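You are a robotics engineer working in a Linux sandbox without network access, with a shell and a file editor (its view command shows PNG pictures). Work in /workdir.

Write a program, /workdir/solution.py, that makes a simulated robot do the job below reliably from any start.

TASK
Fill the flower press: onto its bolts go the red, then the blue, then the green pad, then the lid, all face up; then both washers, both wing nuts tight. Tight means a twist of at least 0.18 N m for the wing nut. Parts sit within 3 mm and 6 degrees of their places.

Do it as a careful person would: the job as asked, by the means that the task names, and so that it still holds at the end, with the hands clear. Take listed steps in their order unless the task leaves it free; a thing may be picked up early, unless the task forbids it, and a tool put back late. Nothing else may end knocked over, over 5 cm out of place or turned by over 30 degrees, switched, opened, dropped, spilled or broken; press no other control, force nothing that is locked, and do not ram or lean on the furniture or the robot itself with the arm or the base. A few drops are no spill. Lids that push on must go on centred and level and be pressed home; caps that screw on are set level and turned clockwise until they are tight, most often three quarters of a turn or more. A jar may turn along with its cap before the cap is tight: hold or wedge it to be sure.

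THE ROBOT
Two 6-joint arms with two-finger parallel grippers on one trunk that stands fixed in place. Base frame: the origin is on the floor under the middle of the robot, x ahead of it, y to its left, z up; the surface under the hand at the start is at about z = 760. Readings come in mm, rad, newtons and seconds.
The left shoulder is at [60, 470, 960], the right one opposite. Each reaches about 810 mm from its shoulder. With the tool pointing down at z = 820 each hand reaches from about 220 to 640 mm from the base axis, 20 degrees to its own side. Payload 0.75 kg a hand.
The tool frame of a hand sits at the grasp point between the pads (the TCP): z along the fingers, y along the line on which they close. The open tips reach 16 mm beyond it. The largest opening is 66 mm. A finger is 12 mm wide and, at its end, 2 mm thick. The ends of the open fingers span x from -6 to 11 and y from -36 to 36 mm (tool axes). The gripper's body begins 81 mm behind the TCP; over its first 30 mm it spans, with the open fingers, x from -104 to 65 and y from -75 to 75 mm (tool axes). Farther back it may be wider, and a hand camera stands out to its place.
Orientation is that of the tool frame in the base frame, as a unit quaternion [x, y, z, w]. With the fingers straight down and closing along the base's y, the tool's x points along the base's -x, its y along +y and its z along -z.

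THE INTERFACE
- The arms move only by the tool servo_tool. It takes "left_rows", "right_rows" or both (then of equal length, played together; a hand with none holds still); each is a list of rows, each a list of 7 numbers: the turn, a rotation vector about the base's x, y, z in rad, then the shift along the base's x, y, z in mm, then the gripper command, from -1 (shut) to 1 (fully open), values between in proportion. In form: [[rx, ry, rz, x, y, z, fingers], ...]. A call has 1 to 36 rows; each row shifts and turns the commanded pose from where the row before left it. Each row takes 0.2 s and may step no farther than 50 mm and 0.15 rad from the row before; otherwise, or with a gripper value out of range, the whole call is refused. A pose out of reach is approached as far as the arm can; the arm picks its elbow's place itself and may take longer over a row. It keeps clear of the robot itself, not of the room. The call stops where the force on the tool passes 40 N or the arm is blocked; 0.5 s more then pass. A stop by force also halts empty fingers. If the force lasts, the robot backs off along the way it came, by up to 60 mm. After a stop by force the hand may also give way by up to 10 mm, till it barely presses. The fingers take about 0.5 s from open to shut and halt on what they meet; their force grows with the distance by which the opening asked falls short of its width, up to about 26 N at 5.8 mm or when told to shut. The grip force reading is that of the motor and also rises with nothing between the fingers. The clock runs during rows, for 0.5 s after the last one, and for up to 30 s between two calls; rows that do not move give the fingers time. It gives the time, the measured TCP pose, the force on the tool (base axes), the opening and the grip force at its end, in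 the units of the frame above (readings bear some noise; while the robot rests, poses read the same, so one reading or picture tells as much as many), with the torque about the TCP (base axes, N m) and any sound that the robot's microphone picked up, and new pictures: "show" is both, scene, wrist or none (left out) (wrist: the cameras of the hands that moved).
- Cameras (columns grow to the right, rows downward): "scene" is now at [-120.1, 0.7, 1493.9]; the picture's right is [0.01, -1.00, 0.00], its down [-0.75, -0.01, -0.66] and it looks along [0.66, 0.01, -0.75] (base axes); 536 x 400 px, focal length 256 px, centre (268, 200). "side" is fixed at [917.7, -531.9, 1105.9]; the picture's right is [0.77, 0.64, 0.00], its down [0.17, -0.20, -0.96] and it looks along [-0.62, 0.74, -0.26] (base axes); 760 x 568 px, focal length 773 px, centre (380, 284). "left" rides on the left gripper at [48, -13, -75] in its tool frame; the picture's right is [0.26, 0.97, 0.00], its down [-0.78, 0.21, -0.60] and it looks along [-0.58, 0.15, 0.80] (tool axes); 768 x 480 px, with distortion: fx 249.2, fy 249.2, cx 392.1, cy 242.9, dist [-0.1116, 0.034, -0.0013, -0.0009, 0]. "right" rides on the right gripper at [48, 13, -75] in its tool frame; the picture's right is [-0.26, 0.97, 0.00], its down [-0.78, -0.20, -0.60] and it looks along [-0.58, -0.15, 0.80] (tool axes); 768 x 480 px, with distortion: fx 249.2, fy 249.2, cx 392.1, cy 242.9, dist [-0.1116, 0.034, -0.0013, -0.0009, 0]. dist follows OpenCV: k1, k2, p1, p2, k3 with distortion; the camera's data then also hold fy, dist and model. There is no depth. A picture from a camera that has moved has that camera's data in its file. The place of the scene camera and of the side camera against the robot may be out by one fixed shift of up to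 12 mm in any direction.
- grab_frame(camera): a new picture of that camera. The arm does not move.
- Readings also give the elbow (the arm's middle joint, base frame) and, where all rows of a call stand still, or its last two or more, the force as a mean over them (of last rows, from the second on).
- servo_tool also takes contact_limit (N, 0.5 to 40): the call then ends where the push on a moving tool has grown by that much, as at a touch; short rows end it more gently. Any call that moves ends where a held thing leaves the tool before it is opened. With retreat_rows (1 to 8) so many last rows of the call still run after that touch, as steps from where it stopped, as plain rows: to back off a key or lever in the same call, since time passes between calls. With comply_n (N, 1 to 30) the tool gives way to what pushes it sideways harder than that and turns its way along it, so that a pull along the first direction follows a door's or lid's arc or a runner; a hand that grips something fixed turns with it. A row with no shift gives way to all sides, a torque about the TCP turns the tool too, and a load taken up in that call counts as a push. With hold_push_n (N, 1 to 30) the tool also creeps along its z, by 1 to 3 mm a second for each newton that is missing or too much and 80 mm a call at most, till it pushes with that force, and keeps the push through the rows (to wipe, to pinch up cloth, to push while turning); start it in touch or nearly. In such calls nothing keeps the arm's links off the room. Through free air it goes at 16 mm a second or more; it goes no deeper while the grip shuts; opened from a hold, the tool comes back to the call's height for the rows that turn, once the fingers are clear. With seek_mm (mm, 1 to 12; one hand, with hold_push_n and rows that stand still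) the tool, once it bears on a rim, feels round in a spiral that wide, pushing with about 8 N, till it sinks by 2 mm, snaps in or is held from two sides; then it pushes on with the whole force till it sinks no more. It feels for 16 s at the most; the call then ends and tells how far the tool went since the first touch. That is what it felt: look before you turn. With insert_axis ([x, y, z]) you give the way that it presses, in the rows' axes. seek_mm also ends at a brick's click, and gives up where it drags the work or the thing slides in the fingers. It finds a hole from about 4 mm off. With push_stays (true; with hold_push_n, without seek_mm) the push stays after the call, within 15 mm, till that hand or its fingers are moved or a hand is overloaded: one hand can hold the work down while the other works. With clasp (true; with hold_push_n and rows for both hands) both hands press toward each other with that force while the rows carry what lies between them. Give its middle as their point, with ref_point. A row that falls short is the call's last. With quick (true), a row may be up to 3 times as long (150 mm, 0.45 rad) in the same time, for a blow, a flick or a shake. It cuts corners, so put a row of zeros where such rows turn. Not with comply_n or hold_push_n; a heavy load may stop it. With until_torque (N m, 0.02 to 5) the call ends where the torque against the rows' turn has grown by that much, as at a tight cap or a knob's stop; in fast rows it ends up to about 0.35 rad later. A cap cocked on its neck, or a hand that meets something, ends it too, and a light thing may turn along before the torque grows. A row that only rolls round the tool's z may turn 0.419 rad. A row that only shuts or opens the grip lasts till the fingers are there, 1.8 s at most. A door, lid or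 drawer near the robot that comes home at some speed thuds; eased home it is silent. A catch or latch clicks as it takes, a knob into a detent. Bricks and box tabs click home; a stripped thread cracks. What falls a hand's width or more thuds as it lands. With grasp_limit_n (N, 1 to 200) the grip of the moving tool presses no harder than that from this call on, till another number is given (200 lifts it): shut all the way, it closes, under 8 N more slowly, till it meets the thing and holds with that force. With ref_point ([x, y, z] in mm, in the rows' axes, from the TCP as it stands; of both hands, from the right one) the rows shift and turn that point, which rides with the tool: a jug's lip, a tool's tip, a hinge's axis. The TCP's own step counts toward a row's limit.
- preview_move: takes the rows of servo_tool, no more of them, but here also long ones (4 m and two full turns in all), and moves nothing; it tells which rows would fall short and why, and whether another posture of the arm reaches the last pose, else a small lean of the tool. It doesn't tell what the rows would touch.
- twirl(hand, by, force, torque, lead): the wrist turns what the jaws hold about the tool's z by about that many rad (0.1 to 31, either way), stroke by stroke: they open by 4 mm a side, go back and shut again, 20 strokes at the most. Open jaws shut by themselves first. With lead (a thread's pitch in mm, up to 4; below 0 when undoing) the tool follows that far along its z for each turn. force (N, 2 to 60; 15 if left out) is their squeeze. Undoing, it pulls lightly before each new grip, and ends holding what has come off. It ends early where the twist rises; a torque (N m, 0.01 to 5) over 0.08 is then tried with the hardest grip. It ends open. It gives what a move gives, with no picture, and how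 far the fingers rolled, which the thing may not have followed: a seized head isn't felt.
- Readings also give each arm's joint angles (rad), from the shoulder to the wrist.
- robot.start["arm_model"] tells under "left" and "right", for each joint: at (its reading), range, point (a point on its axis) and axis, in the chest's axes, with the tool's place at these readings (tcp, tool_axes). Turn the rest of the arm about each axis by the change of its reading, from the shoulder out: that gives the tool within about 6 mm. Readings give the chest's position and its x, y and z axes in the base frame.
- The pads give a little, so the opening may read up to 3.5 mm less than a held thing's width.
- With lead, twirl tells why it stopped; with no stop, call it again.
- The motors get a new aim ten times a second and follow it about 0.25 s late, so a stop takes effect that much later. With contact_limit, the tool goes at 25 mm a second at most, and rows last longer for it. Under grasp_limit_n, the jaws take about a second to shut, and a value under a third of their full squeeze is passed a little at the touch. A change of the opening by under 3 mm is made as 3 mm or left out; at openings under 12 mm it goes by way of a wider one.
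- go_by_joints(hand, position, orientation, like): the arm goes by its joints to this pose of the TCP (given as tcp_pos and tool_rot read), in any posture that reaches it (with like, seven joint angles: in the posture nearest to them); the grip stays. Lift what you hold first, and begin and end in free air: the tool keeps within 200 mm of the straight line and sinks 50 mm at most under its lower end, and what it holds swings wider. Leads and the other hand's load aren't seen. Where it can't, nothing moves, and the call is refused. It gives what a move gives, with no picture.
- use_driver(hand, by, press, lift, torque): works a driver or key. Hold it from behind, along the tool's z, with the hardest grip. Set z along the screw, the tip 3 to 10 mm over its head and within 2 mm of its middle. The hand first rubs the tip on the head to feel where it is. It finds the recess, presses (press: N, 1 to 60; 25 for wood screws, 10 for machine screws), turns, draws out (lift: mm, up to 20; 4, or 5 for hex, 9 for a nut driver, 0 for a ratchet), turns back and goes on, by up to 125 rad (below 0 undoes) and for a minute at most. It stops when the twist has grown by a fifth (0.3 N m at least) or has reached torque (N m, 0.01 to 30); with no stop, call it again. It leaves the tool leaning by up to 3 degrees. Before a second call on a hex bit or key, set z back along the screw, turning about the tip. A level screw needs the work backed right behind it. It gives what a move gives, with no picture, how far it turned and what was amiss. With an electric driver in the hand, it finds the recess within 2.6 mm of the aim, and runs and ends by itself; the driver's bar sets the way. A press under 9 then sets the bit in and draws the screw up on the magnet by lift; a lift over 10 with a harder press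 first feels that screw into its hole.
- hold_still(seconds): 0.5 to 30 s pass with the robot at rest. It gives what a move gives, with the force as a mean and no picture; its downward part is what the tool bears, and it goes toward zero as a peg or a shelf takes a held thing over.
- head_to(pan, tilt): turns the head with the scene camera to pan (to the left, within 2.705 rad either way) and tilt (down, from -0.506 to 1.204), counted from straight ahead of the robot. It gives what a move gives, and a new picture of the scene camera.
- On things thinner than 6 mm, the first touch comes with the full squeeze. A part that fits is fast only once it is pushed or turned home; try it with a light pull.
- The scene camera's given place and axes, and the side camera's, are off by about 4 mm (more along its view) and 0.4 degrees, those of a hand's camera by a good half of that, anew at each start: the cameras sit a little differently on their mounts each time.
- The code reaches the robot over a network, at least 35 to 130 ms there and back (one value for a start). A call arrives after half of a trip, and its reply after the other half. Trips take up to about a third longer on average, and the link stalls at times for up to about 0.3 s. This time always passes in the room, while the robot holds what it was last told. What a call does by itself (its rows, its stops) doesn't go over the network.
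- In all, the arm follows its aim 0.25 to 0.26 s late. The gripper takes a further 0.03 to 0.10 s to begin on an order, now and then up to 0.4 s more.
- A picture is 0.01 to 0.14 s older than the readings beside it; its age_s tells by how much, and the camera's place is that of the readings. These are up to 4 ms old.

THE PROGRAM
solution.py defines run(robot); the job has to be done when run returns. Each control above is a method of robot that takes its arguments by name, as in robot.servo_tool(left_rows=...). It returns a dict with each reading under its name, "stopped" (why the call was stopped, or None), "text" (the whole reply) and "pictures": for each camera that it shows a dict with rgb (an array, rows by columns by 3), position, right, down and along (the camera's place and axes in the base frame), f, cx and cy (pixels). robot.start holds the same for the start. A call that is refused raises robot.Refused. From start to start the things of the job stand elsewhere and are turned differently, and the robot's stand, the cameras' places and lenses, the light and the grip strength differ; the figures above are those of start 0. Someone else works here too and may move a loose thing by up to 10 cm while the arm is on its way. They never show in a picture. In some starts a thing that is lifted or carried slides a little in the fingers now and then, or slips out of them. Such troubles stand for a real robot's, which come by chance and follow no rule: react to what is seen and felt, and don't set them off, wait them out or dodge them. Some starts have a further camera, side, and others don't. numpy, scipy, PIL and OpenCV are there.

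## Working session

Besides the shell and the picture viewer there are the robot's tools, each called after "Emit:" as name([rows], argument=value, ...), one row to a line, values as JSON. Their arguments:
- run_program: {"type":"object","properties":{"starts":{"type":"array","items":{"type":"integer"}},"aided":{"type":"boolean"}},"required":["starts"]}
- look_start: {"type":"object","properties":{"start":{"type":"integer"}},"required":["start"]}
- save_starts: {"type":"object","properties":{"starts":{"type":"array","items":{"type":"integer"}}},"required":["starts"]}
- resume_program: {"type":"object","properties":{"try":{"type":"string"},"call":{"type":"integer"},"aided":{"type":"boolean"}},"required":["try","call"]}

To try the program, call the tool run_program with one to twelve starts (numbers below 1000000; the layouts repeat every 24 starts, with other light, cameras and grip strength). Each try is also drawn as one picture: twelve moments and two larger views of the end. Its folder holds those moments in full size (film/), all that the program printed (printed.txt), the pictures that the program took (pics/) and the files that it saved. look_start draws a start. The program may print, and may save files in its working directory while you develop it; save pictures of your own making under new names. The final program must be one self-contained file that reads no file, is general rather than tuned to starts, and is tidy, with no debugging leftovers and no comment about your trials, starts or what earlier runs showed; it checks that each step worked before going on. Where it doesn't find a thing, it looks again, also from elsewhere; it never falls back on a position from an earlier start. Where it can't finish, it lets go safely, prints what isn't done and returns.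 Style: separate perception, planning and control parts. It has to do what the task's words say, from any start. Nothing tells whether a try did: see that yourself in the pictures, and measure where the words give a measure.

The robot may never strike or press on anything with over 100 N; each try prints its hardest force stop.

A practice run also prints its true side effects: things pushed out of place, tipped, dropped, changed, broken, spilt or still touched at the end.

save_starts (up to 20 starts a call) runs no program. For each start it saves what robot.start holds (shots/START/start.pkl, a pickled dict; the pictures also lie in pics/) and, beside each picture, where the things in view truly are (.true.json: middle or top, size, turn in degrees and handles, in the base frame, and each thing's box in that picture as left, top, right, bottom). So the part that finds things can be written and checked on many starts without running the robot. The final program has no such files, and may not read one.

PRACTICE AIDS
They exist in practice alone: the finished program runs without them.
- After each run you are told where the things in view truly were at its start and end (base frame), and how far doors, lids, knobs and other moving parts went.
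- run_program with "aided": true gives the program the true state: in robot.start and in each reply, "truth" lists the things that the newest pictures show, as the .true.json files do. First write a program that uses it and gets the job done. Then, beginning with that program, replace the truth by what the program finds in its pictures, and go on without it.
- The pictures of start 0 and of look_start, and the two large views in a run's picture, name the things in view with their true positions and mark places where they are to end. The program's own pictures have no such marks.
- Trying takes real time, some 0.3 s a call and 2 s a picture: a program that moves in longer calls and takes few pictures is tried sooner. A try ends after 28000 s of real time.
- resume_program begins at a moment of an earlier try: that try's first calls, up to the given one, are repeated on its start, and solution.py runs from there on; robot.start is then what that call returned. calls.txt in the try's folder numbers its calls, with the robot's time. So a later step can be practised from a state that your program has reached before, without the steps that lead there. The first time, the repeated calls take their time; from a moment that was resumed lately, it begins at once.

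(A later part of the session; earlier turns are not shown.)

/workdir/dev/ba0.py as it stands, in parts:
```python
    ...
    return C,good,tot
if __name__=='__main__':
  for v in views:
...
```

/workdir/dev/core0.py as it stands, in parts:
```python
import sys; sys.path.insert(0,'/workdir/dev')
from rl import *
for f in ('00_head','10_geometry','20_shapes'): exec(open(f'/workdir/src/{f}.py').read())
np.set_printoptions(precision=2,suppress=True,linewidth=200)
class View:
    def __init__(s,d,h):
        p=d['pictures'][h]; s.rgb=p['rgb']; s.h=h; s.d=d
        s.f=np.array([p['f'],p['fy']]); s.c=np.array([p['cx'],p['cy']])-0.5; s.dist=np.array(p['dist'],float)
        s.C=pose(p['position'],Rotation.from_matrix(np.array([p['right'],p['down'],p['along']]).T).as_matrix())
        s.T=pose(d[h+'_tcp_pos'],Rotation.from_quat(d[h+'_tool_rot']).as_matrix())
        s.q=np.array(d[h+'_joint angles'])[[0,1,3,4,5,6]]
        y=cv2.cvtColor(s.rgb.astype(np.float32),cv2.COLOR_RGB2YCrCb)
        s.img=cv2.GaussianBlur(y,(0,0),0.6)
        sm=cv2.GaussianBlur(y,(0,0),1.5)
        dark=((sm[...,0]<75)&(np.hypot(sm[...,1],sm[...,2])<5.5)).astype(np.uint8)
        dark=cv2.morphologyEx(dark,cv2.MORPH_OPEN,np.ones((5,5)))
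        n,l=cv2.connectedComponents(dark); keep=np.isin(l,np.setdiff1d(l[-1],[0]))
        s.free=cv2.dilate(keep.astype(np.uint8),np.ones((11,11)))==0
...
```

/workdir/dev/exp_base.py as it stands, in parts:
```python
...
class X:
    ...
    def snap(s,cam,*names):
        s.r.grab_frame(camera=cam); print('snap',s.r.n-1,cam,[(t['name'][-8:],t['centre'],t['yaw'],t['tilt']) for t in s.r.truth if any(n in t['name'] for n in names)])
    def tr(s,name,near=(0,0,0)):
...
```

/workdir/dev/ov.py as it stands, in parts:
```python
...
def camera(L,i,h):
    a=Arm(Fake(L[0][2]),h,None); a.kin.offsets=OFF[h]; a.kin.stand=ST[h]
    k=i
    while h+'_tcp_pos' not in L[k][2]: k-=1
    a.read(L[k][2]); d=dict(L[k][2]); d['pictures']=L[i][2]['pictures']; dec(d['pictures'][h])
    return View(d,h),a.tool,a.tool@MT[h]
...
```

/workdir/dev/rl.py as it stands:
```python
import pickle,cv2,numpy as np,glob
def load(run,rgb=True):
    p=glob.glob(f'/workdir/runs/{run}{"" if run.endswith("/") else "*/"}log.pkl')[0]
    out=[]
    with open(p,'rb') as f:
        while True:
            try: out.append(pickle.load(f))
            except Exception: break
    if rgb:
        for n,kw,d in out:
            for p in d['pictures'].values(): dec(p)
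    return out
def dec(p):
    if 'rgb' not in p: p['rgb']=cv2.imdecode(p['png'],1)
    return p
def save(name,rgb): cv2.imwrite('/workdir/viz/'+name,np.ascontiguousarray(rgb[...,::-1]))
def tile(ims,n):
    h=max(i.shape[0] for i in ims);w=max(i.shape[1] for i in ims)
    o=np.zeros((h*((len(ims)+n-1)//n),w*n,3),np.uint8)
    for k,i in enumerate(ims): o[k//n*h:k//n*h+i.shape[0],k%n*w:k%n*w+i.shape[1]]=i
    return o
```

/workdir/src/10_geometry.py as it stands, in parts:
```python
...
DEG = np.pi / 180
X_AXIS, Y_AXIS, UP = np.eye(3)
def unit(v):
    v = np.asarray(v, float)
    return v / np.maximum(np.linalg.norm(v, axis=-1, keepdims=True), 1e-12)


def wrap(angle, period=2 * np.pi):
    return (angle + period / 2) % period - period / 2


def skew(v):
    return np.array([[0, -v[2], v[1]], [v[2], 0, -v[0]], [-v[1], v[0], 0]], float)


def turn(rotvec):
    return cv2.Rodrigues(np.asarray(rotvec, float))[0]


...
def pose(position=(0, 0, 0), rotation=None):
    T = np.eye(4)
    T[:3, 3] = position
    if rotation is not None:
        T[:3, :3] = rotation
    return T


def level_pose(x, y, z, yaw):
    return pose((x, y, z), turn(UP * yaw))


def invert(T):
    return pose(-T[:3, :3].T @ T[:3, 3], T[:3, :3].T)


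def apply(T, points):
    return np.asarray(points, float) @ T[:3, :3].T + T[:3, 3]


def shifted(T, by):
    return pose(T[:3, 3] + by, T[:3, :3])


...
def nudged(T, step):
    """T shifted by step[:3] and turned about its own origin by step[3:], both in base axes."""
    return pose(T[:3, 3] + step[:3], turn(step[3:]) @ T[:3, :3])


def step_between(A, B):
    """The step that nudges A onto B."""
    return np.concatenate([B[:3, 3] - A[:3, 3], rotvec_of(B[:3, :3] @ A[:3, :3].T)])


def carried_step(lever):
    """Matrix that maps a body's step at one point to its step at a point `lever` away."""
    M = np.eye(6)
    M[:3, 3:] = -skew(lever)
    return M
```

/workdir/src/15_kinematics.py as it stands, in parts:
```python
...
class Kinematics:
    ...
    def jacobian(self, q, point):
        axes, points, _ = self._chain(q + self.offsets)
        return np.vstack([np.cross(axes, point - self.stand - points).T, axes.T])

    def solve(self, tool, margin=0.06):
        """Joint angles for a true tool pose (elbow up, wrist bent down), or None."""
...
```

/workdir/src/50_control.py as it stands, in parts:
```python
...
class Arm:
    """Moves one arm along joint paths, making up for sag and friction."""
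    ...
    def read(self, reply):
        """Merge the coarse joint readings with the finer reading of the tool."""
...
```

View /workdir/viz/a.png

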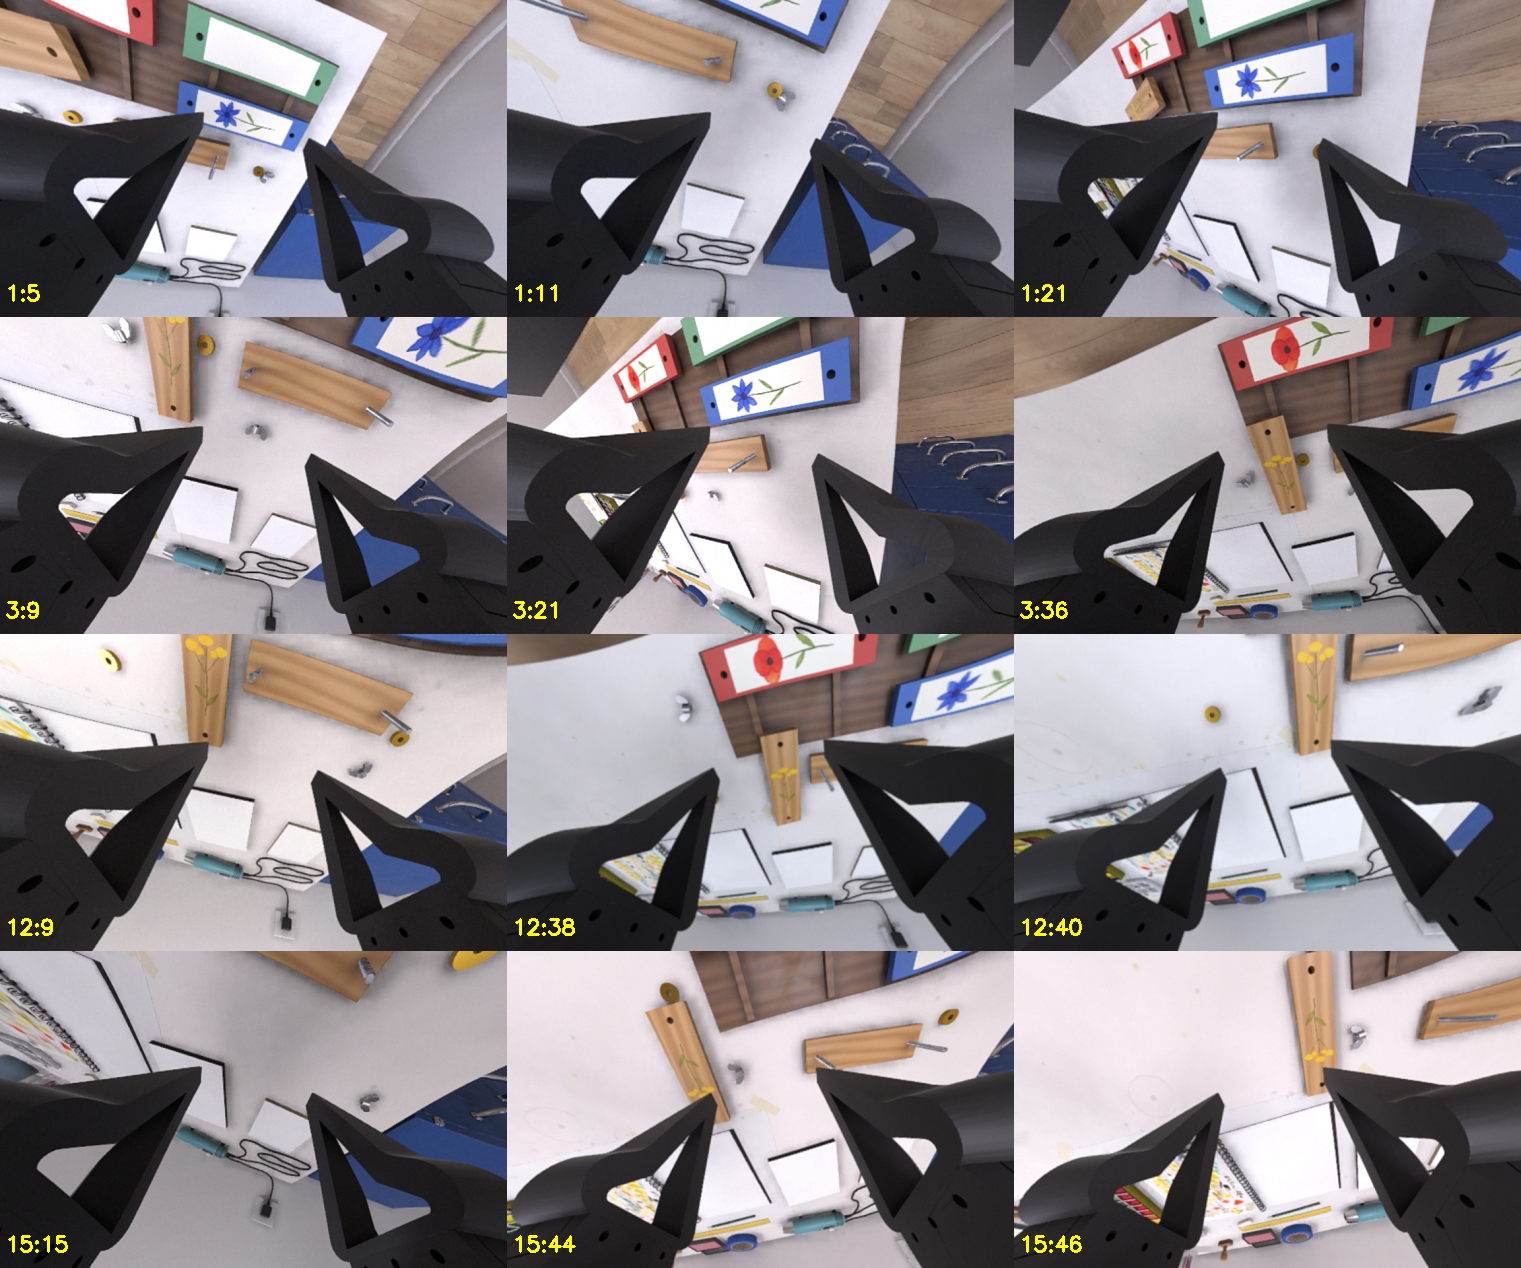

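```bash
cd /workdir; cp src/20_shapes.py dev/shapes_old.py; sed -i "s#for f in ('00_head','10_geometry','20_shapes'): exec(open(f'/workdir/src/{f}.py').read())#for f in ('00_head','10_geometry','../dev/shapes_old'): exec(open(f'/workdir/src/{f}.py').read())#" dev/core0.py
cat > src/20_shapes.py <<'E'

# ======================================================================================
# Perception 1: the shapes of the parts (origin in the middle of the underside, z up)
# ======================================================================================

TABLE_Z = 760.0
BOARD_Z, RACK_Z = 766.0, 773.0      # the drying board's floor and the top of its battens
SLAB_LENGTH, SLAB_WIDTH = 180.0, 50.0
PAD_HEIGHT, LID_HEIGHT, BASE_HEIGHT = 9.0, 12.0, 14.0
PAPER_LENGTH, PAPER_WIDTH = 132.0, 42.0
BOLT_X, BOLT_RADIUS, BOLT_TOP = 74.0, 3.0, 69.0
HOLE_RADIUS = 4.0
WASHER_RADIUS, WASHER_HEIGHT, WASHER_BORE = 10.0, 7.0, 3.35
HUB_RADIUS, HUB_HEIGHT, HUB_BORE = 6.5, 9.5, 3.2
WING = np.array([(5.0, 1.0), (9.5, 2.5), (17.0, 12.0), (15.3, 17.0), (12.5, 18.0), (9.0, 15.5), (5.0, 8.0)])
WING_TIP = 2
WING_THICKNESS = 3.0

# What an edge is expected to look like from its inner to its outer side.
ANY, DARK_INSIDE, BRIGHT_INSIDE = 0, 1, -1


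class Outline:
    """Sample points on the visible edges of a shape."""

    FIELDS = ("point", "tangent", "outward", "polarity", "weight", "part")

    def __init__(self):
        self._pieces = []

    def add(self, point, tangent, outward, polarity, weight, part):
        """The length of a tangent is that of the piece of edge which its point stands for."""
        n = len(point)
        self._pieces.append((point, np.broadcast_to(tangent, (n, 3)), np.broadcast_to(outward, (n, 3)),
                             np.full(n, polarity), np.full(n, float(weight)), np.full(n, part, dtype="U8")))

    def line(self, a, b, spacing, outward, polarity, weight, part):
        n = max(1, round(np.linalg.norm(b - a) / spacing))
        self.add(a + (b - a) * ((np.arange(n) + 0.5) / n)[:, None], (b - a) / n, outward, polarity, weight, part)

    def arc(self, centre, radius, polarity, weight, part, keep=None):
        n = round(2 * np.pi * radius / 1.4)
        radial = circle(n)
        if keep is not None:
            radial = radial[keep(radial)]
        self.add(centre + radius * radial, radial @ skew(-UP) * 1.4, radial, polarity, weight, part)

    def cylinder_sides(self, eye, foot, radius, low, high, part):
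        toward = (eye - foot) * [1, 1, 0]
        distance = np.linalg.norm(toward)
        if distance > 1.5 * radius and high - low > 0.5:
            for side in (-1, 1):
                radial = turn(UP * side * np.arccos(radius / distance)) @ (toward / distance)
                edge = foot + radius * radial
                self.line(edge + UP * low, edge + UP * high, 2.0, radial, ANY, 1.0, part)

    def ring(self, eye, radius, height, bore):
        for z, face_shows in ((0, eye[2] < 0), (height, eye[2] > height)):
            self.arc(UP * z, radius, ANY, 0.3 if face_shows else 1.0, "crease" if face_shows else "rim",
                     lambda radial: radial @ eye > radius)
            if face_shows:
                self.arc(UP * z, radius, ANY, 1.0, "rim", lambda radial: radial @ eye < radius)
                self.arc(UP * z, bore, ANY, 1.0, "hole")
        self.cylinder_sides(eye, UP * 0, radius, 0, height, "side")

    def prism(self, eye, solid, spacing, weight, part):
        corners, normals = solid.corners, solid.normals[2:]
        end_shows, side_shows = np.split(solid.normals @ eye > solid.offsets, [2])
        for i, normal in enumerate(normals):
            a, b = corners[i], corners[(i + 1) % len(corners)]
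            for lift, end_normal, shows in zip((0, solid.depth), solid.normals, end_shows):
                if shows and side_shows[i]:
                    self.line(a + lift, b + lift, spacing, normal, ANY, 0.4 * weight, "crease")
                elif shows or side_shows[i]:
                    self.line(a + lift, b + lift, spacing, normal if shows else end_normal, ANY,
                              weight if shows else 0.6 * weight, part)
            if side_shows[i] != side_shows[i - 1]:
                self.line(a, a + solid.depth, spacing, unit(normal + normals[i - 1]), ANY, 0.6 * weight, part)

    def done(self):
        for name, column in zip(self.FIELDS, zip(*self._pieces)):
            setattr(self, name, np.concatenate(column))
        return self

    def select(self, keep):
        for name in self.FIELDS:
            setattr(self, name, getattr(self, name)[keep])
        return self


class Prism:
    """A convex polygon drawn out along `depth`."""

    def __init__(self, corners, depth):
        self.corners, self.depth = corners, depth
        sides = unit(np.cross(np.roll(corners, -1, 0) - corners, depth))
        sides *= np.sign(sides[0] @ (corners[0] - corners.mean(0)))
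        self.normals = np.vstack([-unit(depth), unit(depth), sides])
        self.offsets = (self.normals * np.vstack([corners[0], corners[0] + depth, corners])).sum(1)

    @classmethod
    def board(cls, length, width, low, high):
        return cls(np.array([[1, 1, 2], [-1, 1, 2], [-1, -1, 2], [1, -1, 2]]) * [length, width, low] / 2, UP * (high - low))

    def hides(self, eye, points):
        """For each point: does the sight line from the eye pass through this solid before it gets there?"""
        slope = (points - eye) @ self.normals.T
        slope[np.abs(slope) < 1e-9] = 1e-9
        at = (self.offsets - 0.05 - self.normals @ eye) / slope
        return np.where(slope < 0, at, 0).max(1) < np.where(slope > 0, at, 1).min(1)

    def gap(self, points):
        """At most the distance of each point from this solid; negative inside."""
        return (points @ self.normals.T - self.offsets).max(1)


class Cylinder:
    def __init__(self, foot, radius, height):
        self.foot, self.radius, self.height = foot, radius, height

    def hides(self, eye, points):
        ray, eye = points - eye, eye - self.foot
        ray[np.abs(ray) < 1e-9] = 1e-9
        a, b, c = (ray[:, :2] ** 2).sum(1), ray[:, :2] @ eye[:2], eye[:2] @ eye[:2] - (self.radius - 0.05) ** 2
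        root = np.sqrt(np.maximum(b * b - a * c, 0))
        low, high = np.sort([(0.05 - eye[2]) / ray[:, 2], (self.height - 0.05 - eye[2]) / ray[:, 2]], 0)
        return np.maximum((-b - root) / a, np.maximum(low, 0)) < np.minimum((-b + root) / a, np.minimum(high, 1))

    def gap(self, points):
        x, y, z = (points - self.foot).T
        return np.maximum(np.hypot(x, y) - self.radius, np.maximum(-z, z - self.height))


class Shape:
    """`solids` fill it, `middle` is where to look, and `face` holds points of its top that show its `colour`."""

    solids, middle, face, colour = (), None, None, None
    size = SLAB_LENGTH
    period = np.pi

    def hides(self, eye, points):
        return np.any([solid.hides(eye, points) for solid in self.solids], 0)

    def gap(self, points):
        return np.min([solid.gap(points) for solid in self.solids], 0)

    def rests(self):
        """The ways in which it can lie on a level surface, with its middle over the origin."""
        return [level_pose(0, 0, 0, yaw) for yaw in np.arange(0, np.pi, 2.5 * DEG)]


class Slab(Shape):
    """A pad, with a paper window in a coloured frame, or the wooden lid."""

    def __init__(self, colour):
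        self.colour, self.paper = colour, colour != "wood"
        self.height = PAD_HEIGHT if self.paper else LID_HEIGHT
        self.solids = [Prism.board(SLAB_LENGTH, SLAB_WIDTH, 0, self.height)]
        self.middle = UP * self.height
        along = (-84, -78, -72, 72, 78, 84) if self.paper else np.linspace(-84, 84, 15)
        self.face = np.array([(x, y, self.height) for x in along for y in (-19, -11, 11, 19)])

    def outline(self, eye):
        out = Outline()
        out.prism(eye, self.solids[0], 4.0, 1.0, "side")
        for x in (-BOLT_X, BOLT_X):
            out.arc(self.middle + X_AXIS * x, HOLE_RADIUS, ANY, 1.0, "hole")
        if self.paper:
            window = Prism.board(PAPER_LENGTH, PAPER_WIDTH, self.height, self.height + 1)
            for a, b, normal in zip(window.corners, np.roll(window.corners, -1, 0), window.normals[2:]):
                out.line(a, b, 4.0, normal, BRIGHT_INSIDE, 1.0, "paper")
        return out.done()


class Press(Shape):
    """The base with its two bolts; `height` is that of the stack so far, whose layers sit loosely."""

    def __init__(self, height=BASE_HEIGHT, top=Slab("wood")):
        self.height, self.colour = height, top.colour
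        self.solids = [Prism.board(SLAB_LENGTH, SLAB_WIDTH, 0, height)]
        self.solids += [Cylinder(X_AXIS * x, BOLT_RADIUS, BOLT_TOP) for x in (-BOLT_X, BOLT_X)]
        self.middle = UP * height
        self.face = top.face + UP * (height - top.height)

    def outline(self, eye):
        out = Outline()
        out.prism(eye, self.solids[0], 4.0, 1.0, "side")
        for bolt in self.solids[1:]:
            out.cylinder_sides(eye, bolt.foot, BOLT_RADIUS, self.height + 1, BOLT_TOP - 1, "bolt")
            out.arc(bolt.foot + UP * (BOLT_TOP - 0.3), BOLT_RADIUS - 0.3, ANY, 1.0, "tip",
                    lambda radial, foot=bolt.foot: radial @ (eye - foot) < 0)
        return out.done()


class Washer(Shape):
    colour, size, height = "brass", 2 * WASHER_RADIUS, WASHER_HEIGHT
    solids = [Cylinder(UP * 0, WASHER_RADIUS, WASHER_HEIGHT)]
    middle = UP * WASHER_HEIGHT
    face = middle + circle(12) * (WASHER_RADIUS + WASHER_BORE) / 2

    def outline(self, eye):
        out = Outline()
        out.ring(eye, WASHER_RADIUS, WASHER_HEIGHT, WASHER_BORE)
        return out.done()

    def rests(self):
        return [np.eye(4)]


class Nut(Shape):
    """The wings spread along x."""

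    colour, size, height = "steel", 2 * WING[WING_TIP, 0], HUB_HEIGHT
    middle = UP * 8.0
    face = np.array([(x * side, 0, z) for side in (-1, 1) for x, z in ((2, 4), (8, 6), (11, 10), (13, 14))], float)

    def __init__(self):
        self.solids = [Cylinder(UP * 0, HUB_RADIUS, HUB_HEIGHT)]
        self.solids += [Prism(np.insert(WING * [side, 1], 1, -WING_THICKNESS / 2, 1), Y_AXIS * WING_THICKNESS)
                        for side in (-1, 1)]

    def outline(self, eye):
        out = Outline()
        out.ring(eye, HUB_RADIUS, HUB_HEIGHT, HUB_BORE)
        for wing in self.solids[1:]:
            out.prism(eye, wing, 1.5, 1.0, "wing")
        out.done()
        return out.select(~self.hides(eye, out.point))

    def rests(self):
        standing = [level_pose(0, 0, 0, yaw) for yaw in np.arange(0, 180, 7.5) * DEG]
        return standing + [level_pose(0, 0, HUB_RADIUS, yaw) @ pose(rotation=turn(X_AXIS * np.pi / 2) @ turn(UP * roll))
                           @ pose(-self.middle) for yaw in np.arange(0, 360, 10) * DEG for roll in (-0.26, 0, 0.26)]

E
python3 - <<'E'
s=open('/workdir/src/10_geometry.py').read()
s=s.replace('''def turn(rotvec):''','''def circle(n):
    angle = (np.arange(n) + 0.5) * 2 * np.pi / n
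    return np.stack([np.cos(angle), np.sin(angle), np.zeros(n)], 1)


def turn(rotvec):''')
open('/workdir/src/10_geometry.py','w').write(s)
E
cat > src/30_pictures.py <<'E'

# ======================================================================================
# Perception 2: pictures
# ======================================================================================

FINGERTIP = 16.0
# Cuts through a finger: place along the tool's z, half width, inner and outer side beyond the opening.
FINGER_CUTS = np.array([(FINGERTIP, 6, 0, 2), (-45, 23.5, 4.5, 25), (-55, 31, 5.5, 32), (-81, 26, 7, 42)])


def finger_corners(cuts, opening, side):
    return np.array([(sx * half, side * (opening / 2 + y), z)
                     for z, half, inner, outer in cuts for sx in (-1, 1) for y in (inner, outer)])


class HandCamera:
    """The lens of a hand's camera, its place on the tool, and what the fingers hide from it."""

    def __init__(self, start, side):
        picture = start["pictures"][side]
        self.rows, self.columns = picture["rgb"].shape[:2]
        self.focal = np.array([picture["f"], picture["fy"]])
        self.centre = np.array([picture["cx"], picture["cy"]]) - 0.5
        self.distortion = picture["dist"][:4]
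        axes = Rotation.from_matrix(np.array([picture["right"], picture["down"], picture["along"]]).T)
        tool = pose(start[side + "_tcp_pos"], Rotation.from_quat(start[side + "_tool_rot"]).as_matrix())
        self.mount = invert(tool) @ pose(picture["position"], axes.as_matrix())

    def project(self, points):
        x, y = (points[:, :2] / np.maximum(points[:, 2:], 1.0)).T
        k1, k2, p1, p2 = self.distortion
        r = x * x + y * y
        gain = 1 + k1 * r + k2 * r * r
        bent = np.stack([x * gain + 2 * p1 * x * y + p2 * (r + 2 * x * x),
                         y * gain + p1 * (r + 2 * y * y) + 2 * p2 * x * y], 1)
        return np.clip(bent * self.focal + self.centre, -5000, 5000)

    def clear_pixels(self, opening):
        """Mask of the pixels that look past the fingers."""
        mask = np.zeros((self.rows, self.columns), np.uint8)
        mask[3:-3, 3:-3] = 1
        swollen = FINGER_CUTS + np.outer([0.7, 2, 3, 3], [0, 1, -1, 1]) + [0.7, 0, 0, 0]
        cuts = np.concatenate([np.linspace(a, b, 6) for a, b in zip(swollen, swollen[1:])])
        for side, i in itertools.product((-1, 1), range(len(cuts) - 1)):
            corners = apply(invert(self.mount), finger_corners(cuts[i:i + 2], opening, side))
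            points = np.concatenate([corners * share + corner * (1 - share) for corner in corners for share in (0.25, 0.5)])
            points = points[np.hypot(points[:, 0], points[:, 1]) < 3 * points[:, 2]]
            if len(points) > 2:
                cv2.fillConvexPoly(mask, cv2.convexHull(self.project(points).round().astype(np.int32)), 0)
        return mask.astype(bool)

    def sees(self, points, clear):
        column, row = self.project(points).round().astype(int).T
        return (points[:, 2] > 25) & clear[np.clip(row, 0, self.rows - 1), np.clip(column, 0, self.columns - 1)]


def sample(image, pixels, interpolation=cv2.INTER_LINEAR):
    grid = np.asarray(pixels, np.float32)
    values = cv2.remap(image, grid if grid.ndim == 3 else grid[:, None], None, interpolation,
                       borderMode=cv2.BORDER_REPLICATE)
    return values if grid.ndim == 3 else values[:, 0]


def ramp(value, zero, one):
    return np.clip((value - zero) / (one - zero), 0, 1)


def likeness(colour, rgb):
    """How well (0 to 1) pixels match a colour; the table's white is (1, 1, 1)."""
    hue, saturation, value = cv2.cvtColor(rgb.reshape(1, -1, 3).astype(np.float32), cv2.COLOR_RGB2HSV)[0].T
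    if colour == "steel":
        match = ramp(saturation, 0.32, 0.2)
    else:
        middle, spread, least_saturation, least_value = COLOURS[colour]
        match = (ramp(np.abs(wrap(hue - middle, 360)), spread + 4, spread)
                 * ramp(saturation, least_saturation - 0.08, least_saturation) * ramp(value, least_value - 0.1, least_value))
    return match.reshape(rgb.shape[:-1])


# Hue and its spread in degrees, least saturation, least brightness.
COLOURS = {"red": (2, 9, 0.5, 0.3), "blue": (220, 15, 0.4, 0.3), "green": (140, 25, 0.25, 0.3),
           "wood": (31, 6, 0.3, 0.55), "brass": (44, 6, 0.6, 0.3)}


class View:
    """One picture of a hand's camera. `pose` is the best guess of where the camera was."""

    def __init__(self, rgb, camera, side, q, opening):
        self.camera, self.side, self.q, self.pose = camera, side, q, None
        self.clear = camera.clear_pixels(opening)
        self.rgb = cv2.GaussianBlur(rgb.astype(np.float32), (0, 0), 0.6)
        self.tones = cv2.cvtColor(self.rgb, cv2.COLOR_RGB2YCrCb) * np.float32([1, 1.4, 1.4])
        shown = self.rgb[self.clear][::7]
        pale = shown[np.argsort(shown.min(1))[-len(shown) // 4:]]
        self.white = np.median(pale, 0)
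        self.grain = max(float(np.median(np.linalg.norm(np.diff(self.tones, axis=1), axis=2)[self.clear[:, 1:]])), 1.0)

    @property
    def eye(self):
        return self.pose[:3, 3]

    def pixels(self, points):
        return self.camera.project(apply(invert(self.pose), points))

    def sees(self, points, blockers=()):
        seen = self.camera.sees(apply(invert(self.pose), points), self.clear)
        for shape, T in blockers:
            back = invert(T)
            seen &= ~shape.hides(apply(back, self.eye), apply(back, points))
        return seen

    def colour_share(self, shape, T, blockers=()):
        points = apply(T, shape.face)
        points = points[self.sees(points, blockers)]
        if len(points) < 3:
            return 0.0
        return float(likeness(shape.colour, sample(self.rgb, self.pixels(points)) / self.white).mean())

    def expected_edges(self, shape, T, blockers=()):
        """The shape's outline at pose T, with its pixels and how they move across the edge as T is nudged."""
        edges = shape.outline(apply(invert(T), self.eye))
        edges.select(self.sees(apply(T, edges.point), blockers))
        points = apply(T, edges.point)
        edges.pixel = self.pixels(points)
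        slope = np.stack([self.pixels(points + 0.01 * axis) - edges.pixel for axis in np.eye(3)], 2) / 0.01
        along, out = (np.einsum("nij,nj->ni", slope, v @ T[:3, :3].T) for v in (edges.tangent, edges.outward))
        edges.along = unit(along)
        across = edges.along[:, ::-1] * [1, -1]
        edges.across = across * np.where((across * out).sum(1) < 0, -1, 1)[:, None]
        edges.weight = edges.weight * np.minimum(np.linalg.norm(along, axis=1) / 3, 1)
        shift = np.einsum("nij,ni->nj", slope, edges.across)
        edges.jacobian = np.hstack([shift, np.cross(points - T[:3, 3], shift)])
        return edges

    def nearest_edges(self, edges, reach):
        """For each expected edge point: how many pixels outward the picture has an edge, and how clear it is (0 to 1)."""
        steps = np.arange(-reach - 1.5, reach + 1.51, 0.25)
        middle = edges.pixel[:, None] + steps[None, :, None] * edges.across[:, None]
        lanes = [sample(self.tones, middle + side * edges.along[:, None], cv2.INTER_CUBIC) for side in (-0.7, 0, 0.7)]
        profile = sum(lanes) / 3
        rise = (profile[:, 4:] - profile[:, :-4])[:, 4:-4]
        strength = np.linalg.norm(rise, axis=2) * (edges.polarity[:, None] * rise[..., 0] >= 0)
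        sideways = np.linalg.norm(lanes[2] - lanes[0], axis=2)[:, 6:-6] / 1.4
        clearness = strength ** 2 / (strength ** 2 + 4 * sideways ** 2 + (1.5 * self.grain) ** 2)
        peak = (strength[:, 1:-1] > strength[:, :-2]) & (strength[:, 1:-1] >= strength[:, 2:])
        merit = peak * (clearness * np.sqrt(strength) * np.exp(-0.5 * (steps[6:-6] / (0.6 * reach)) ** 2))[:, 1:-1]
        i, j = np.arange(len(merit)), merit.argmax(1) + 1
        before, at, after = strength[i, j - 1], strength[i, j], strength[i, j + 1]
        offset = steps[j + 6] + 0.25 * np.clip((before - after) / (2 * np.minimum(before - 2 * at + after, -1e-6)), -0.5, 0.5)
        inner, outer = profile[i, j, 0], profile[i, j + 12, 0]
        glare = 0.45 * (inner - outer) / (inner + outer + 1)        # the bright side of an edge spreads
        return offset - glare, clearness[i, j] * (merit.max(1) > 0)

    def plan(self, low, cells, cell, z):
        """The picture as a map of the level plane at height z (rows along x), and which cells it shows."""
        x, y = np.meshgrid(low[0] + cell * np.arange(cells[0]), low[1] + cell * np.arange(cells[1]), indexing="ij")
        points = np.stack([x.ravel(), y.ravel(), np.full(x.size, z)], 1)
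        return sample(self.rgb, self.pixels(points).reshape(*x.shape, 2)), self.sees(points).reshape(x.shape)


class Sighting:
    """A shape fitted to the edges in one view, starting from a guess with the given covariance."""

    PIXEL_NOISE, SWELL_NOISE = 0.35, 0.15

    def __init__(self, view, shape, guess, covariance, blockers=(), reaches=(4, 3, 2, 1.5, 1.5)):
        self.pose, self.support, self.amount = guess, 0.0, 0.0
        prior = np.linalg.inv(covariance)
        for reach in reaches:
            edges = view.expected_edges(shape, self.pose, blockers)
            if len(edges.point) < 8:
                self.support = self.amount = 0.0
                return
            offset, clearness = view.nearest_edges(edges, reach)
            weight = edges.weight * clearness / (1 + (offset / (0.35 * reach)) ** 2)
            self._edges, self._offset, self._weight = edges, offset, weight
            self._agreement = clearness * np.exp(-0.5 * (offset / 0.7) ** 2)
            self.in_camera = invert(view.pose) @ self.pose
            rows, values = self.equations()
            self.pose = nudged(self.pose, np.linalg.solve(rows.T @ rows + prior,
                                                          rows.T @ values + prior @ step_between(self.pose, guess)))
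        self.amount = float(self._edges.weight.sum())
        self.support = self.support_of()

    def _chosen(self, parts):
        return np.isin(self._edges.part, parts) if parts else 1.0

    def support_of(self, *parts):
        """The share of the expected edges, or of some parts of them, that the picture bears out."""
        weight = self._edges.weight * self._chosen(parts)
        return float(weight @ self._agreement / (weight.sum() + 0.5))

    def equations(self, *parts):
        """Six equations of unit noise for the step from the fitted pose to the true one."""
        weight = self._weight * self._chosen(parts) / self.PIXEL_NOISE ** 2
        table = np.column_stack([np.ones(len(weight)), self._edges.jacobian, self._offset]) * np.sqrt(weight)[:, None]
        reduced = np.linalg.qr(np.vstack([table, np.eye(1, 8) / self.SWELL_NOISE]), mode="r")
        return reduced[1:7, 1:7], reduced[1:7, 7]


def direction_field(tones, floor):
    """Per pixel the doubled direction of the colour gradient, of length about 1 on an edge and 0 off it."""
    gx, gy = (cv2.Sobel(tones, cv2.CV_32F, *order, scale=1 / 8) for order in ((0, 1), (1, 0)))
    xx, xy, yy = (gx * gx).sum(2), (gx * gy).sum(2), (gy * gy).sum(2)
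    energy = xx + yy
    return np.stack([xx - yy, 2 * xy], 2) / (0.5 * (energy + cv2.dilate(energy, np.ones((3, 3)))) + floor ** 2)[..., None]


def match_poses(view, shape, guesses, radius, count):
    """Slides each guess over its level plane by up to `radius`; returns the poses that match the view best."""
    centre = np.mean([apply(T, shape.middle) for T in guesses], 0)
    cell = max(np.linalg.norm(centre - view.eye) / view.camera.focal[0] * 0.9, shape.size / 90)
    half, slide = int(0.7 * shape.size / cell) + 3, int(radius / cell) + 1
    rgb, shown = view.plan(centre[:2] - (half + slide) * cell, [2 * (half + slide) + 1] * 2, cell, centre[2])
    field = direction_field(cv2.cvtColor(rgb, cv2.COLOR_RGB2YCrCb), 1.5 * view.grain)
    image = (np.dstack([field, likeness(shape.colour, rgb / view.white) - 0.6]) * shown[..., None]).astype(np.float32)

    def on_plane(points):
        ray = points - view.eye
        return ((view.eye + ray * (centre[2] - view.eye[2]) / ray[:, 2:])[:, :2] - centre[:2]) / cell + half

    found = []
    for T in guesses:
        edges = shape.outline(apply(invert(T), view.eye))
        at = on_plane(apply(T, edges.point))
        dx, dy = (on_plane(apply(T, edges.point + edges.tangent)) - at).T
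        length = np.hypot(dx, dy) + 1e-9
        weight = edges.weight / length / (edges.weight @ length)
        template = np.zeros((2 * half + 1, 2 * half + 1, 3), np.float32)
        for places, values in ((at, np.stack([(dy * dy - dx * dx) * weight, -2 * dx * dy * weight, 0 * dx], 1)),
                               (on_plane(apply(T, shape.face)), [0, 0, 0.6 / len(shape.face)])):
            np.add.at(template, tuple(np.clip(places.round().astype(int), 0, 2 * half).T), values)
        score = cv2.matchTemplate(image, template, cv2.TM_CCORR)
        for _ in range(2):
            row, column = np.unravel_index(score.argmax(), score.shape)
            found.append((score[row, column], shifted(T, np.array([row - slide, column - slide, 0]) * cell)))
            cv2.circle(score, (int(column), int(row)), half // 3, -9, -1)
    best = []
    for score, T in sorted(found, key=lambda entry: -entry[0]):
        if score > 0.1 and len(best) < count and all(
                np.abs(apply(T, shape.face) - apply(other, shape.face)).max() > 3 + 0.04 * shape.size for other in best):
            best.append(T)
    return best

E
cat > src/35_filter.py <<'E'

# ======================================================================================
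# Perception 3: one Kalman filter for the arms' errors and the places of the parts
# ======================================================================================

SIDES = ("left", "right")


def spread(slide, lift, tilt, spin):
    """Covariance of a pose step, from standard deviations in mm and rad."""
    return np.diag(np.array([slide, slide, lift, tilt, tilt, spin], float) ** 2)


class Part:
    """A thing of the job and where it is believed to be."""

    def __init__(self, name, shape):
        self.name, self.shape, self.pose, self.slot = name, shape, None, None

    @property
    def middle(self):
        return apply(self.pose, self.shape.middle)


class Estimator:
    """The state holds the small error of the newest view, then for each arm its joint offsets,
    the shift of its stand and its camera's mount, and then the pose of each part."""

    VIEW_ERROR = spread(0.25, 0.25, 0.0012, 0.0012)
    ARM_ERROR = np.array([0.007] * 3 + [0.04] * 3 + [6, 6, 3] + [2] * 3 + [0.005] * 3)
    SURPRISE = 30.0

    def __init__(self, kinematics, cameras):
        self.kinematics, self.cameras, self.parts = kinematics, cameras, []
        self.cov = np.diag(np.concatenate([np.zeros(6), self.ARM_ERROR, self.ARM_ERROR]) ** 2)
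        self.view, self.view_error = None, np.zeros(6)

    def _restart(self, slot, covariance):
        self.cov[slot], self.cov[:, slot] = 0, 0
        self.cov[slot, slot] = covariance

    def begin(self, view):
        self.view, self.view_error = view, np.zeros(6)
        self._restart(slice(0, 6), self.VIEW_ERROR)
        self._place_view()

    def _place_view(self):
        view = self.view
        view.pose = nudged(self.kinematics[view.side].tool(view.q) @ view.camera.mount, self.view_error)

    def put(self, part, T, covariance):
        """Forget what was known of the part's place and start from this one."""
        if part.slot is None:
            part.slot = slice(len(self.cov), len(self.cov) + 6)
            self.cov = np.pad(self.cov, (0, 6))
            self.parts.append(part)
        part.pose = T
        self._restart(part.slot, covariance)

    def loosen(self, part, covariance):
        self.cov[part.slot, part.slot] += covariance

    def _apparent_step(self, point, part=None):
        """How a pose at this point seems to move in the newest view as the state changes."""
        view = self.view
        kinematics, first = self.kinematics[view.side], 6 + 15 * SIDES.index(view.side)
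        J = np.eye(6, len(self.cov))
        J[:, first:first + 15] = np.hstack([kinematics.jacobian(view.q, view.eye), np.eye(6, 3),
                                            np.kron(np.eye(2), kinematics.tool(view.q)[:3, :3])])
        J = -carried_step(point - view.eye) @ J
        if part is not None:
            J[:, part.slot] = np.eye(6)
        return J

    def doubt(self, point, part=None):
        """Covariance, as the newest view has it, of the part's pose or of a known pose at this point."""
        J = self._apparent_step(point, part)
        return J @ self.cov @ J.T

    def _innovation(self, part, sighting, only):
        rows, values = sighting.equations(*only)
        H = rows @ self._apparent_step(part.pose[:3, 3], part)
        residual = values + rows @ step_between(part.pose, self.view.pose @ sighting.in_camera)
        tilt = 0.15 / part.shape.size
        return H, residual, H @ self.cov @ H.T + np.eye(6) + rows @ spread(0.08, 0.08, 2 * tilt, tilt) @ rows.T

    def surprise(self, part, sighting, only=()):
        _, residual, S = self._innovation(part, sighting, only)
        return residual @ np.linalg.solve(S, residual)

    def absorb(self, part, sighting, only=()):
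        H, residual, S = self._innovation(part, sighting, only)
        gain = np.linalg.solve(S, H @ self.cov).T
        self.cov -= gain @ S @ gain.T
        self.cov = (self.cov + self.cov.T) / 2
        step = gain @ residual
        self.view_error += step[:6]
        for side, change in zip(SIDES, step[6:36].reshape(2, 15)):
            self.kinematics[side].offsets += change[:6]
            self.kinematics[side].stand += change[6:9]
            self.cameras[side].mount = nudged(self.cameras[side].mount, change[9:])
        for known in self.parts:
            if known.pose is not None:
                known.pose = nudged(known.pose, step[known.slot])
        self._place_view()

E
cat > dev/core.py <<'E'
import sys,time,glob,pickle; sys.path.insert(0,'/workdir/dev')
from rl import *
for _f in sorted(glob.glob('/workdir/src/*.py')): exec(compile(open(_f).read(),_f,'exec'))
np.set_printoptions(precision=2,suppress=True,linewidth=200)
cv2.setNumThreads(1)
class Fake:
    def __init__(s,d): s.start=d
class Replay:
    def __init__(s,run):
        s.L=load(run,False); st=s.L[0][2]
        for p in st['pictures'].values(): dec(p)
        s.arms={h:Arm(Fake(st),h,None) for h in SIDES}; s.cams={h:HandCamera(st,h) for h in SIDES}
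        s.est=Estimator({h:a.kin for h,a in s.arms.items()},s.cams)
        s.idx=[i for i,(n,k,d) in enumerate(s.L) if n=='grab_frame' and k['camera'] in SIDES]
    def view(s,i):
        h=s.L[i][1]['camera']; k=i
        while h+'_tcp_pos' not in s.L[k][2]: k-=1
        a=s.arms[h]; a.read(s.L[k][2]); v=View(dec(s.L[i][2]['pictures'][h])['rgb'],s.cams[h],h,a.q,a.opening); v.i=i; v.truth=s.L[i][2].get('truth'); s.est.begin(v); return v
def draw(v,items,at=None,w=None,out=320,text=None):
    if at is None: k=1;o=np.zeros(2);im=v.rgb.clip(0,255).astype(np.uint8)
    else:
        u=v.pixels(np.array([at]))[0]; n=int(max(249*w/np.linalg.norm(at-v.eye),20)); k=out/n; o=u-(n-1)/2
        im=cv2.resize(cv2.getRectSubPix(v.rgb.clip(0,255).astype(np.uint8),(n,n),tuple(np.clip(u,-100,900).tolist())),(out,out),interpolation=cv2.INTER_CUBIC)
    for sh,T,col in items:
        for u in v.expected_edges(sh,T).pixel: cv2.circle(im,tuple((((u-o+.5)*k-.5)*16).round().astype(int).tolist()),10,col,-1,cv2.LINE_AA,4)
    if text: cv2.putText(im,text,(3,16),0,.5,(255,0,0),1,cv2.LINE_AA)
    return im
E
cat > /tmp/t1.py <<'E'
exec(open('/workdir/dev/core.py').read())
NM={'poppy pad':'red','cornflower pad':'blue','blotter pad':'green'}
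def calibrate(run,verbose=False):
    R=Replay(run); parts={}; out=[]
    for i in R.idx:
        v=R.view(i); msg=[]
        for t in v.truth:
            n=t['name']
            if n not in NM and n!='flower press base': continue
            if n not in parts: parts[n]=Part(n,Slab(NM[n]) if n in NM else Press()); parts[n].T0=level_pose(*t['centre'][:2],773 if n in NM else 760,t['yaw']*DEG)
        for p in sorted(parts.values(),key=lambda p:-v.expected_edges(p.shape,p.T0).weight.sum()):
            G=p.T0 if p.pose is None else p.pose
            if v.expected_edges(p.shape,G).weight.sum()<70 or np.linalg.norm(G[:3,3]-v.eye)>330: continue
            D=R.est.doubt(G[:3,3],p if p.pose is not None else None)+spread(1.5,.5,.003,.015)
            gs=[G]
            if D[0,0]+D[1,1]>7 or p.pose is None: gs+=match_poses(v,p.shape,[G@level_pose(0,0,0,a*DEG) for a in np.arange(-7.5,8,2.5)],30,1)
            s=max((Sighting(v,p.shape,g,D) for g in gs),key=lambda s:s.support)
            if s.support>.5:
                if p.pose is None: R.est.put(p,p.T0,spread(.4,.2,.001,.006))
                msg.append('%s %.2f n%d x%.0f'%(p.name[:3],s.support,s.amount,R.est.surprise(p,s))); R.est.absorb(p,s)
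            else: msg.append('%s BAD %.2f n%d'%(p.name[:3],s.support,s.amount))
        if verbose: print(i,v.side[0],' | '.join(msg))
    for h in SIDES: print(run,h,R.arms[h].kin.offsets*1e3,R.arms[h].kin.stand,step_between(HandCamera(R.L[0][2],h).mount,R.cams[h].mount)*[1,1,1,1e3,1e3,1e3])
    if verbose: print(np.sqrt(np.diag(R.est.cov)[6:21])*([1e3]*6+[1]*6+[1e3]*3))
    R.parts=parts
    return R
if __name__=='__main__':
    t=time.time(); R=calibrate('011_start1/',True); print(time.time()-t)
    ims=[]
    for i in (R.idx[0],R.idx[10]):
        v=R.view(i); im=draw(v,[(p.shape,p.pose,(0,255,0)) for p in R.parts.values()]); im[~v.clear]=im[~v.clear]//2+np.uint8([60,0,0]); ims.append(im)
    save('a.png',tile(ims,2))
E
python3 /tmp/t1.py
```

```text
5 l blo 0.93 n222 x4 | cor 0.86 n200 x2
7 l blo 0.90 n218 x4 | pop 0.93 n199 x4 | cor 0.77 n131 x1 | flo 0.62 n103 x10
9 l cor 0.82 n194 x14 | flo 0.78 n163 x7
11 l flo 0.83 n148 x7 | cor 0.75 n83 x14
13 l 
15 l 
17 l blo 0.89 n179 x1 | cor 0.93 n174 x1 | pop 0.78 n169 x3 | flo 0.80 n90 x22
19 l cor 0.88 n167 x10 | blo 0.82 n142 x5 | flo 0.69 n89 x20
21 l cor 0.93 n224 x1 | blo 0.90 n102 x16 | flo 0.80 n100 x60
23 l cor 0.90 n214 x3 | blo 0.90 n109 x21 | flo 0.64 n86 x8
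25 l flo 0.69 n194 x2 | cor 0.87 n72 x29
27 l cor 0.90 n148 x16
30 l cor 0.73 n78 x3
33 l flo 0.77 n169 x6
36 l 
40 l flo 0.73 n184 x16 | cor 0.87 n88 x7
44 r 
46 r pop 0.89 n162 x4
48 r flo 0.80 n94 x18
50 r 
52 r 
54 r 
56 r blo 0.80 n175 x12 | pop 0.84 n174 x6 | flo 0.69 n147 x29
58 r pop 0.88 n168 x4
60 r pop 0.86 n221 x4 | flo 0.63 n128 x21
62 r pop 0.85 n215 x12 | cor 0.82 n86 x19 | flo 0.58 n82 x22
64 r flo 0.67 n199 x1
66 r 
69 r 
72 r 
75 r 
79 r 
011_start1/ left [-6.69 -1.6  -0.11 24.61 43.48 12.28] [ 7.63  1.71 -0.04] [ 1.4   0.73  0.77  1.48 -6.66 -0.18]
011_start1/ right [ 14.73  -0.82  -1.28 -42.46   5.99  39.2 ] [1.2  0.92 0.18] [-1.36  2.45  1.88  2.38 -2.18  0.55]
[1.71 1.58 1.78 0.66 1.51 5.02 0.69 0.62 0.81 0.16 0.28 0.43 0.62 0.68 4.91]
2.1062543392181396
```

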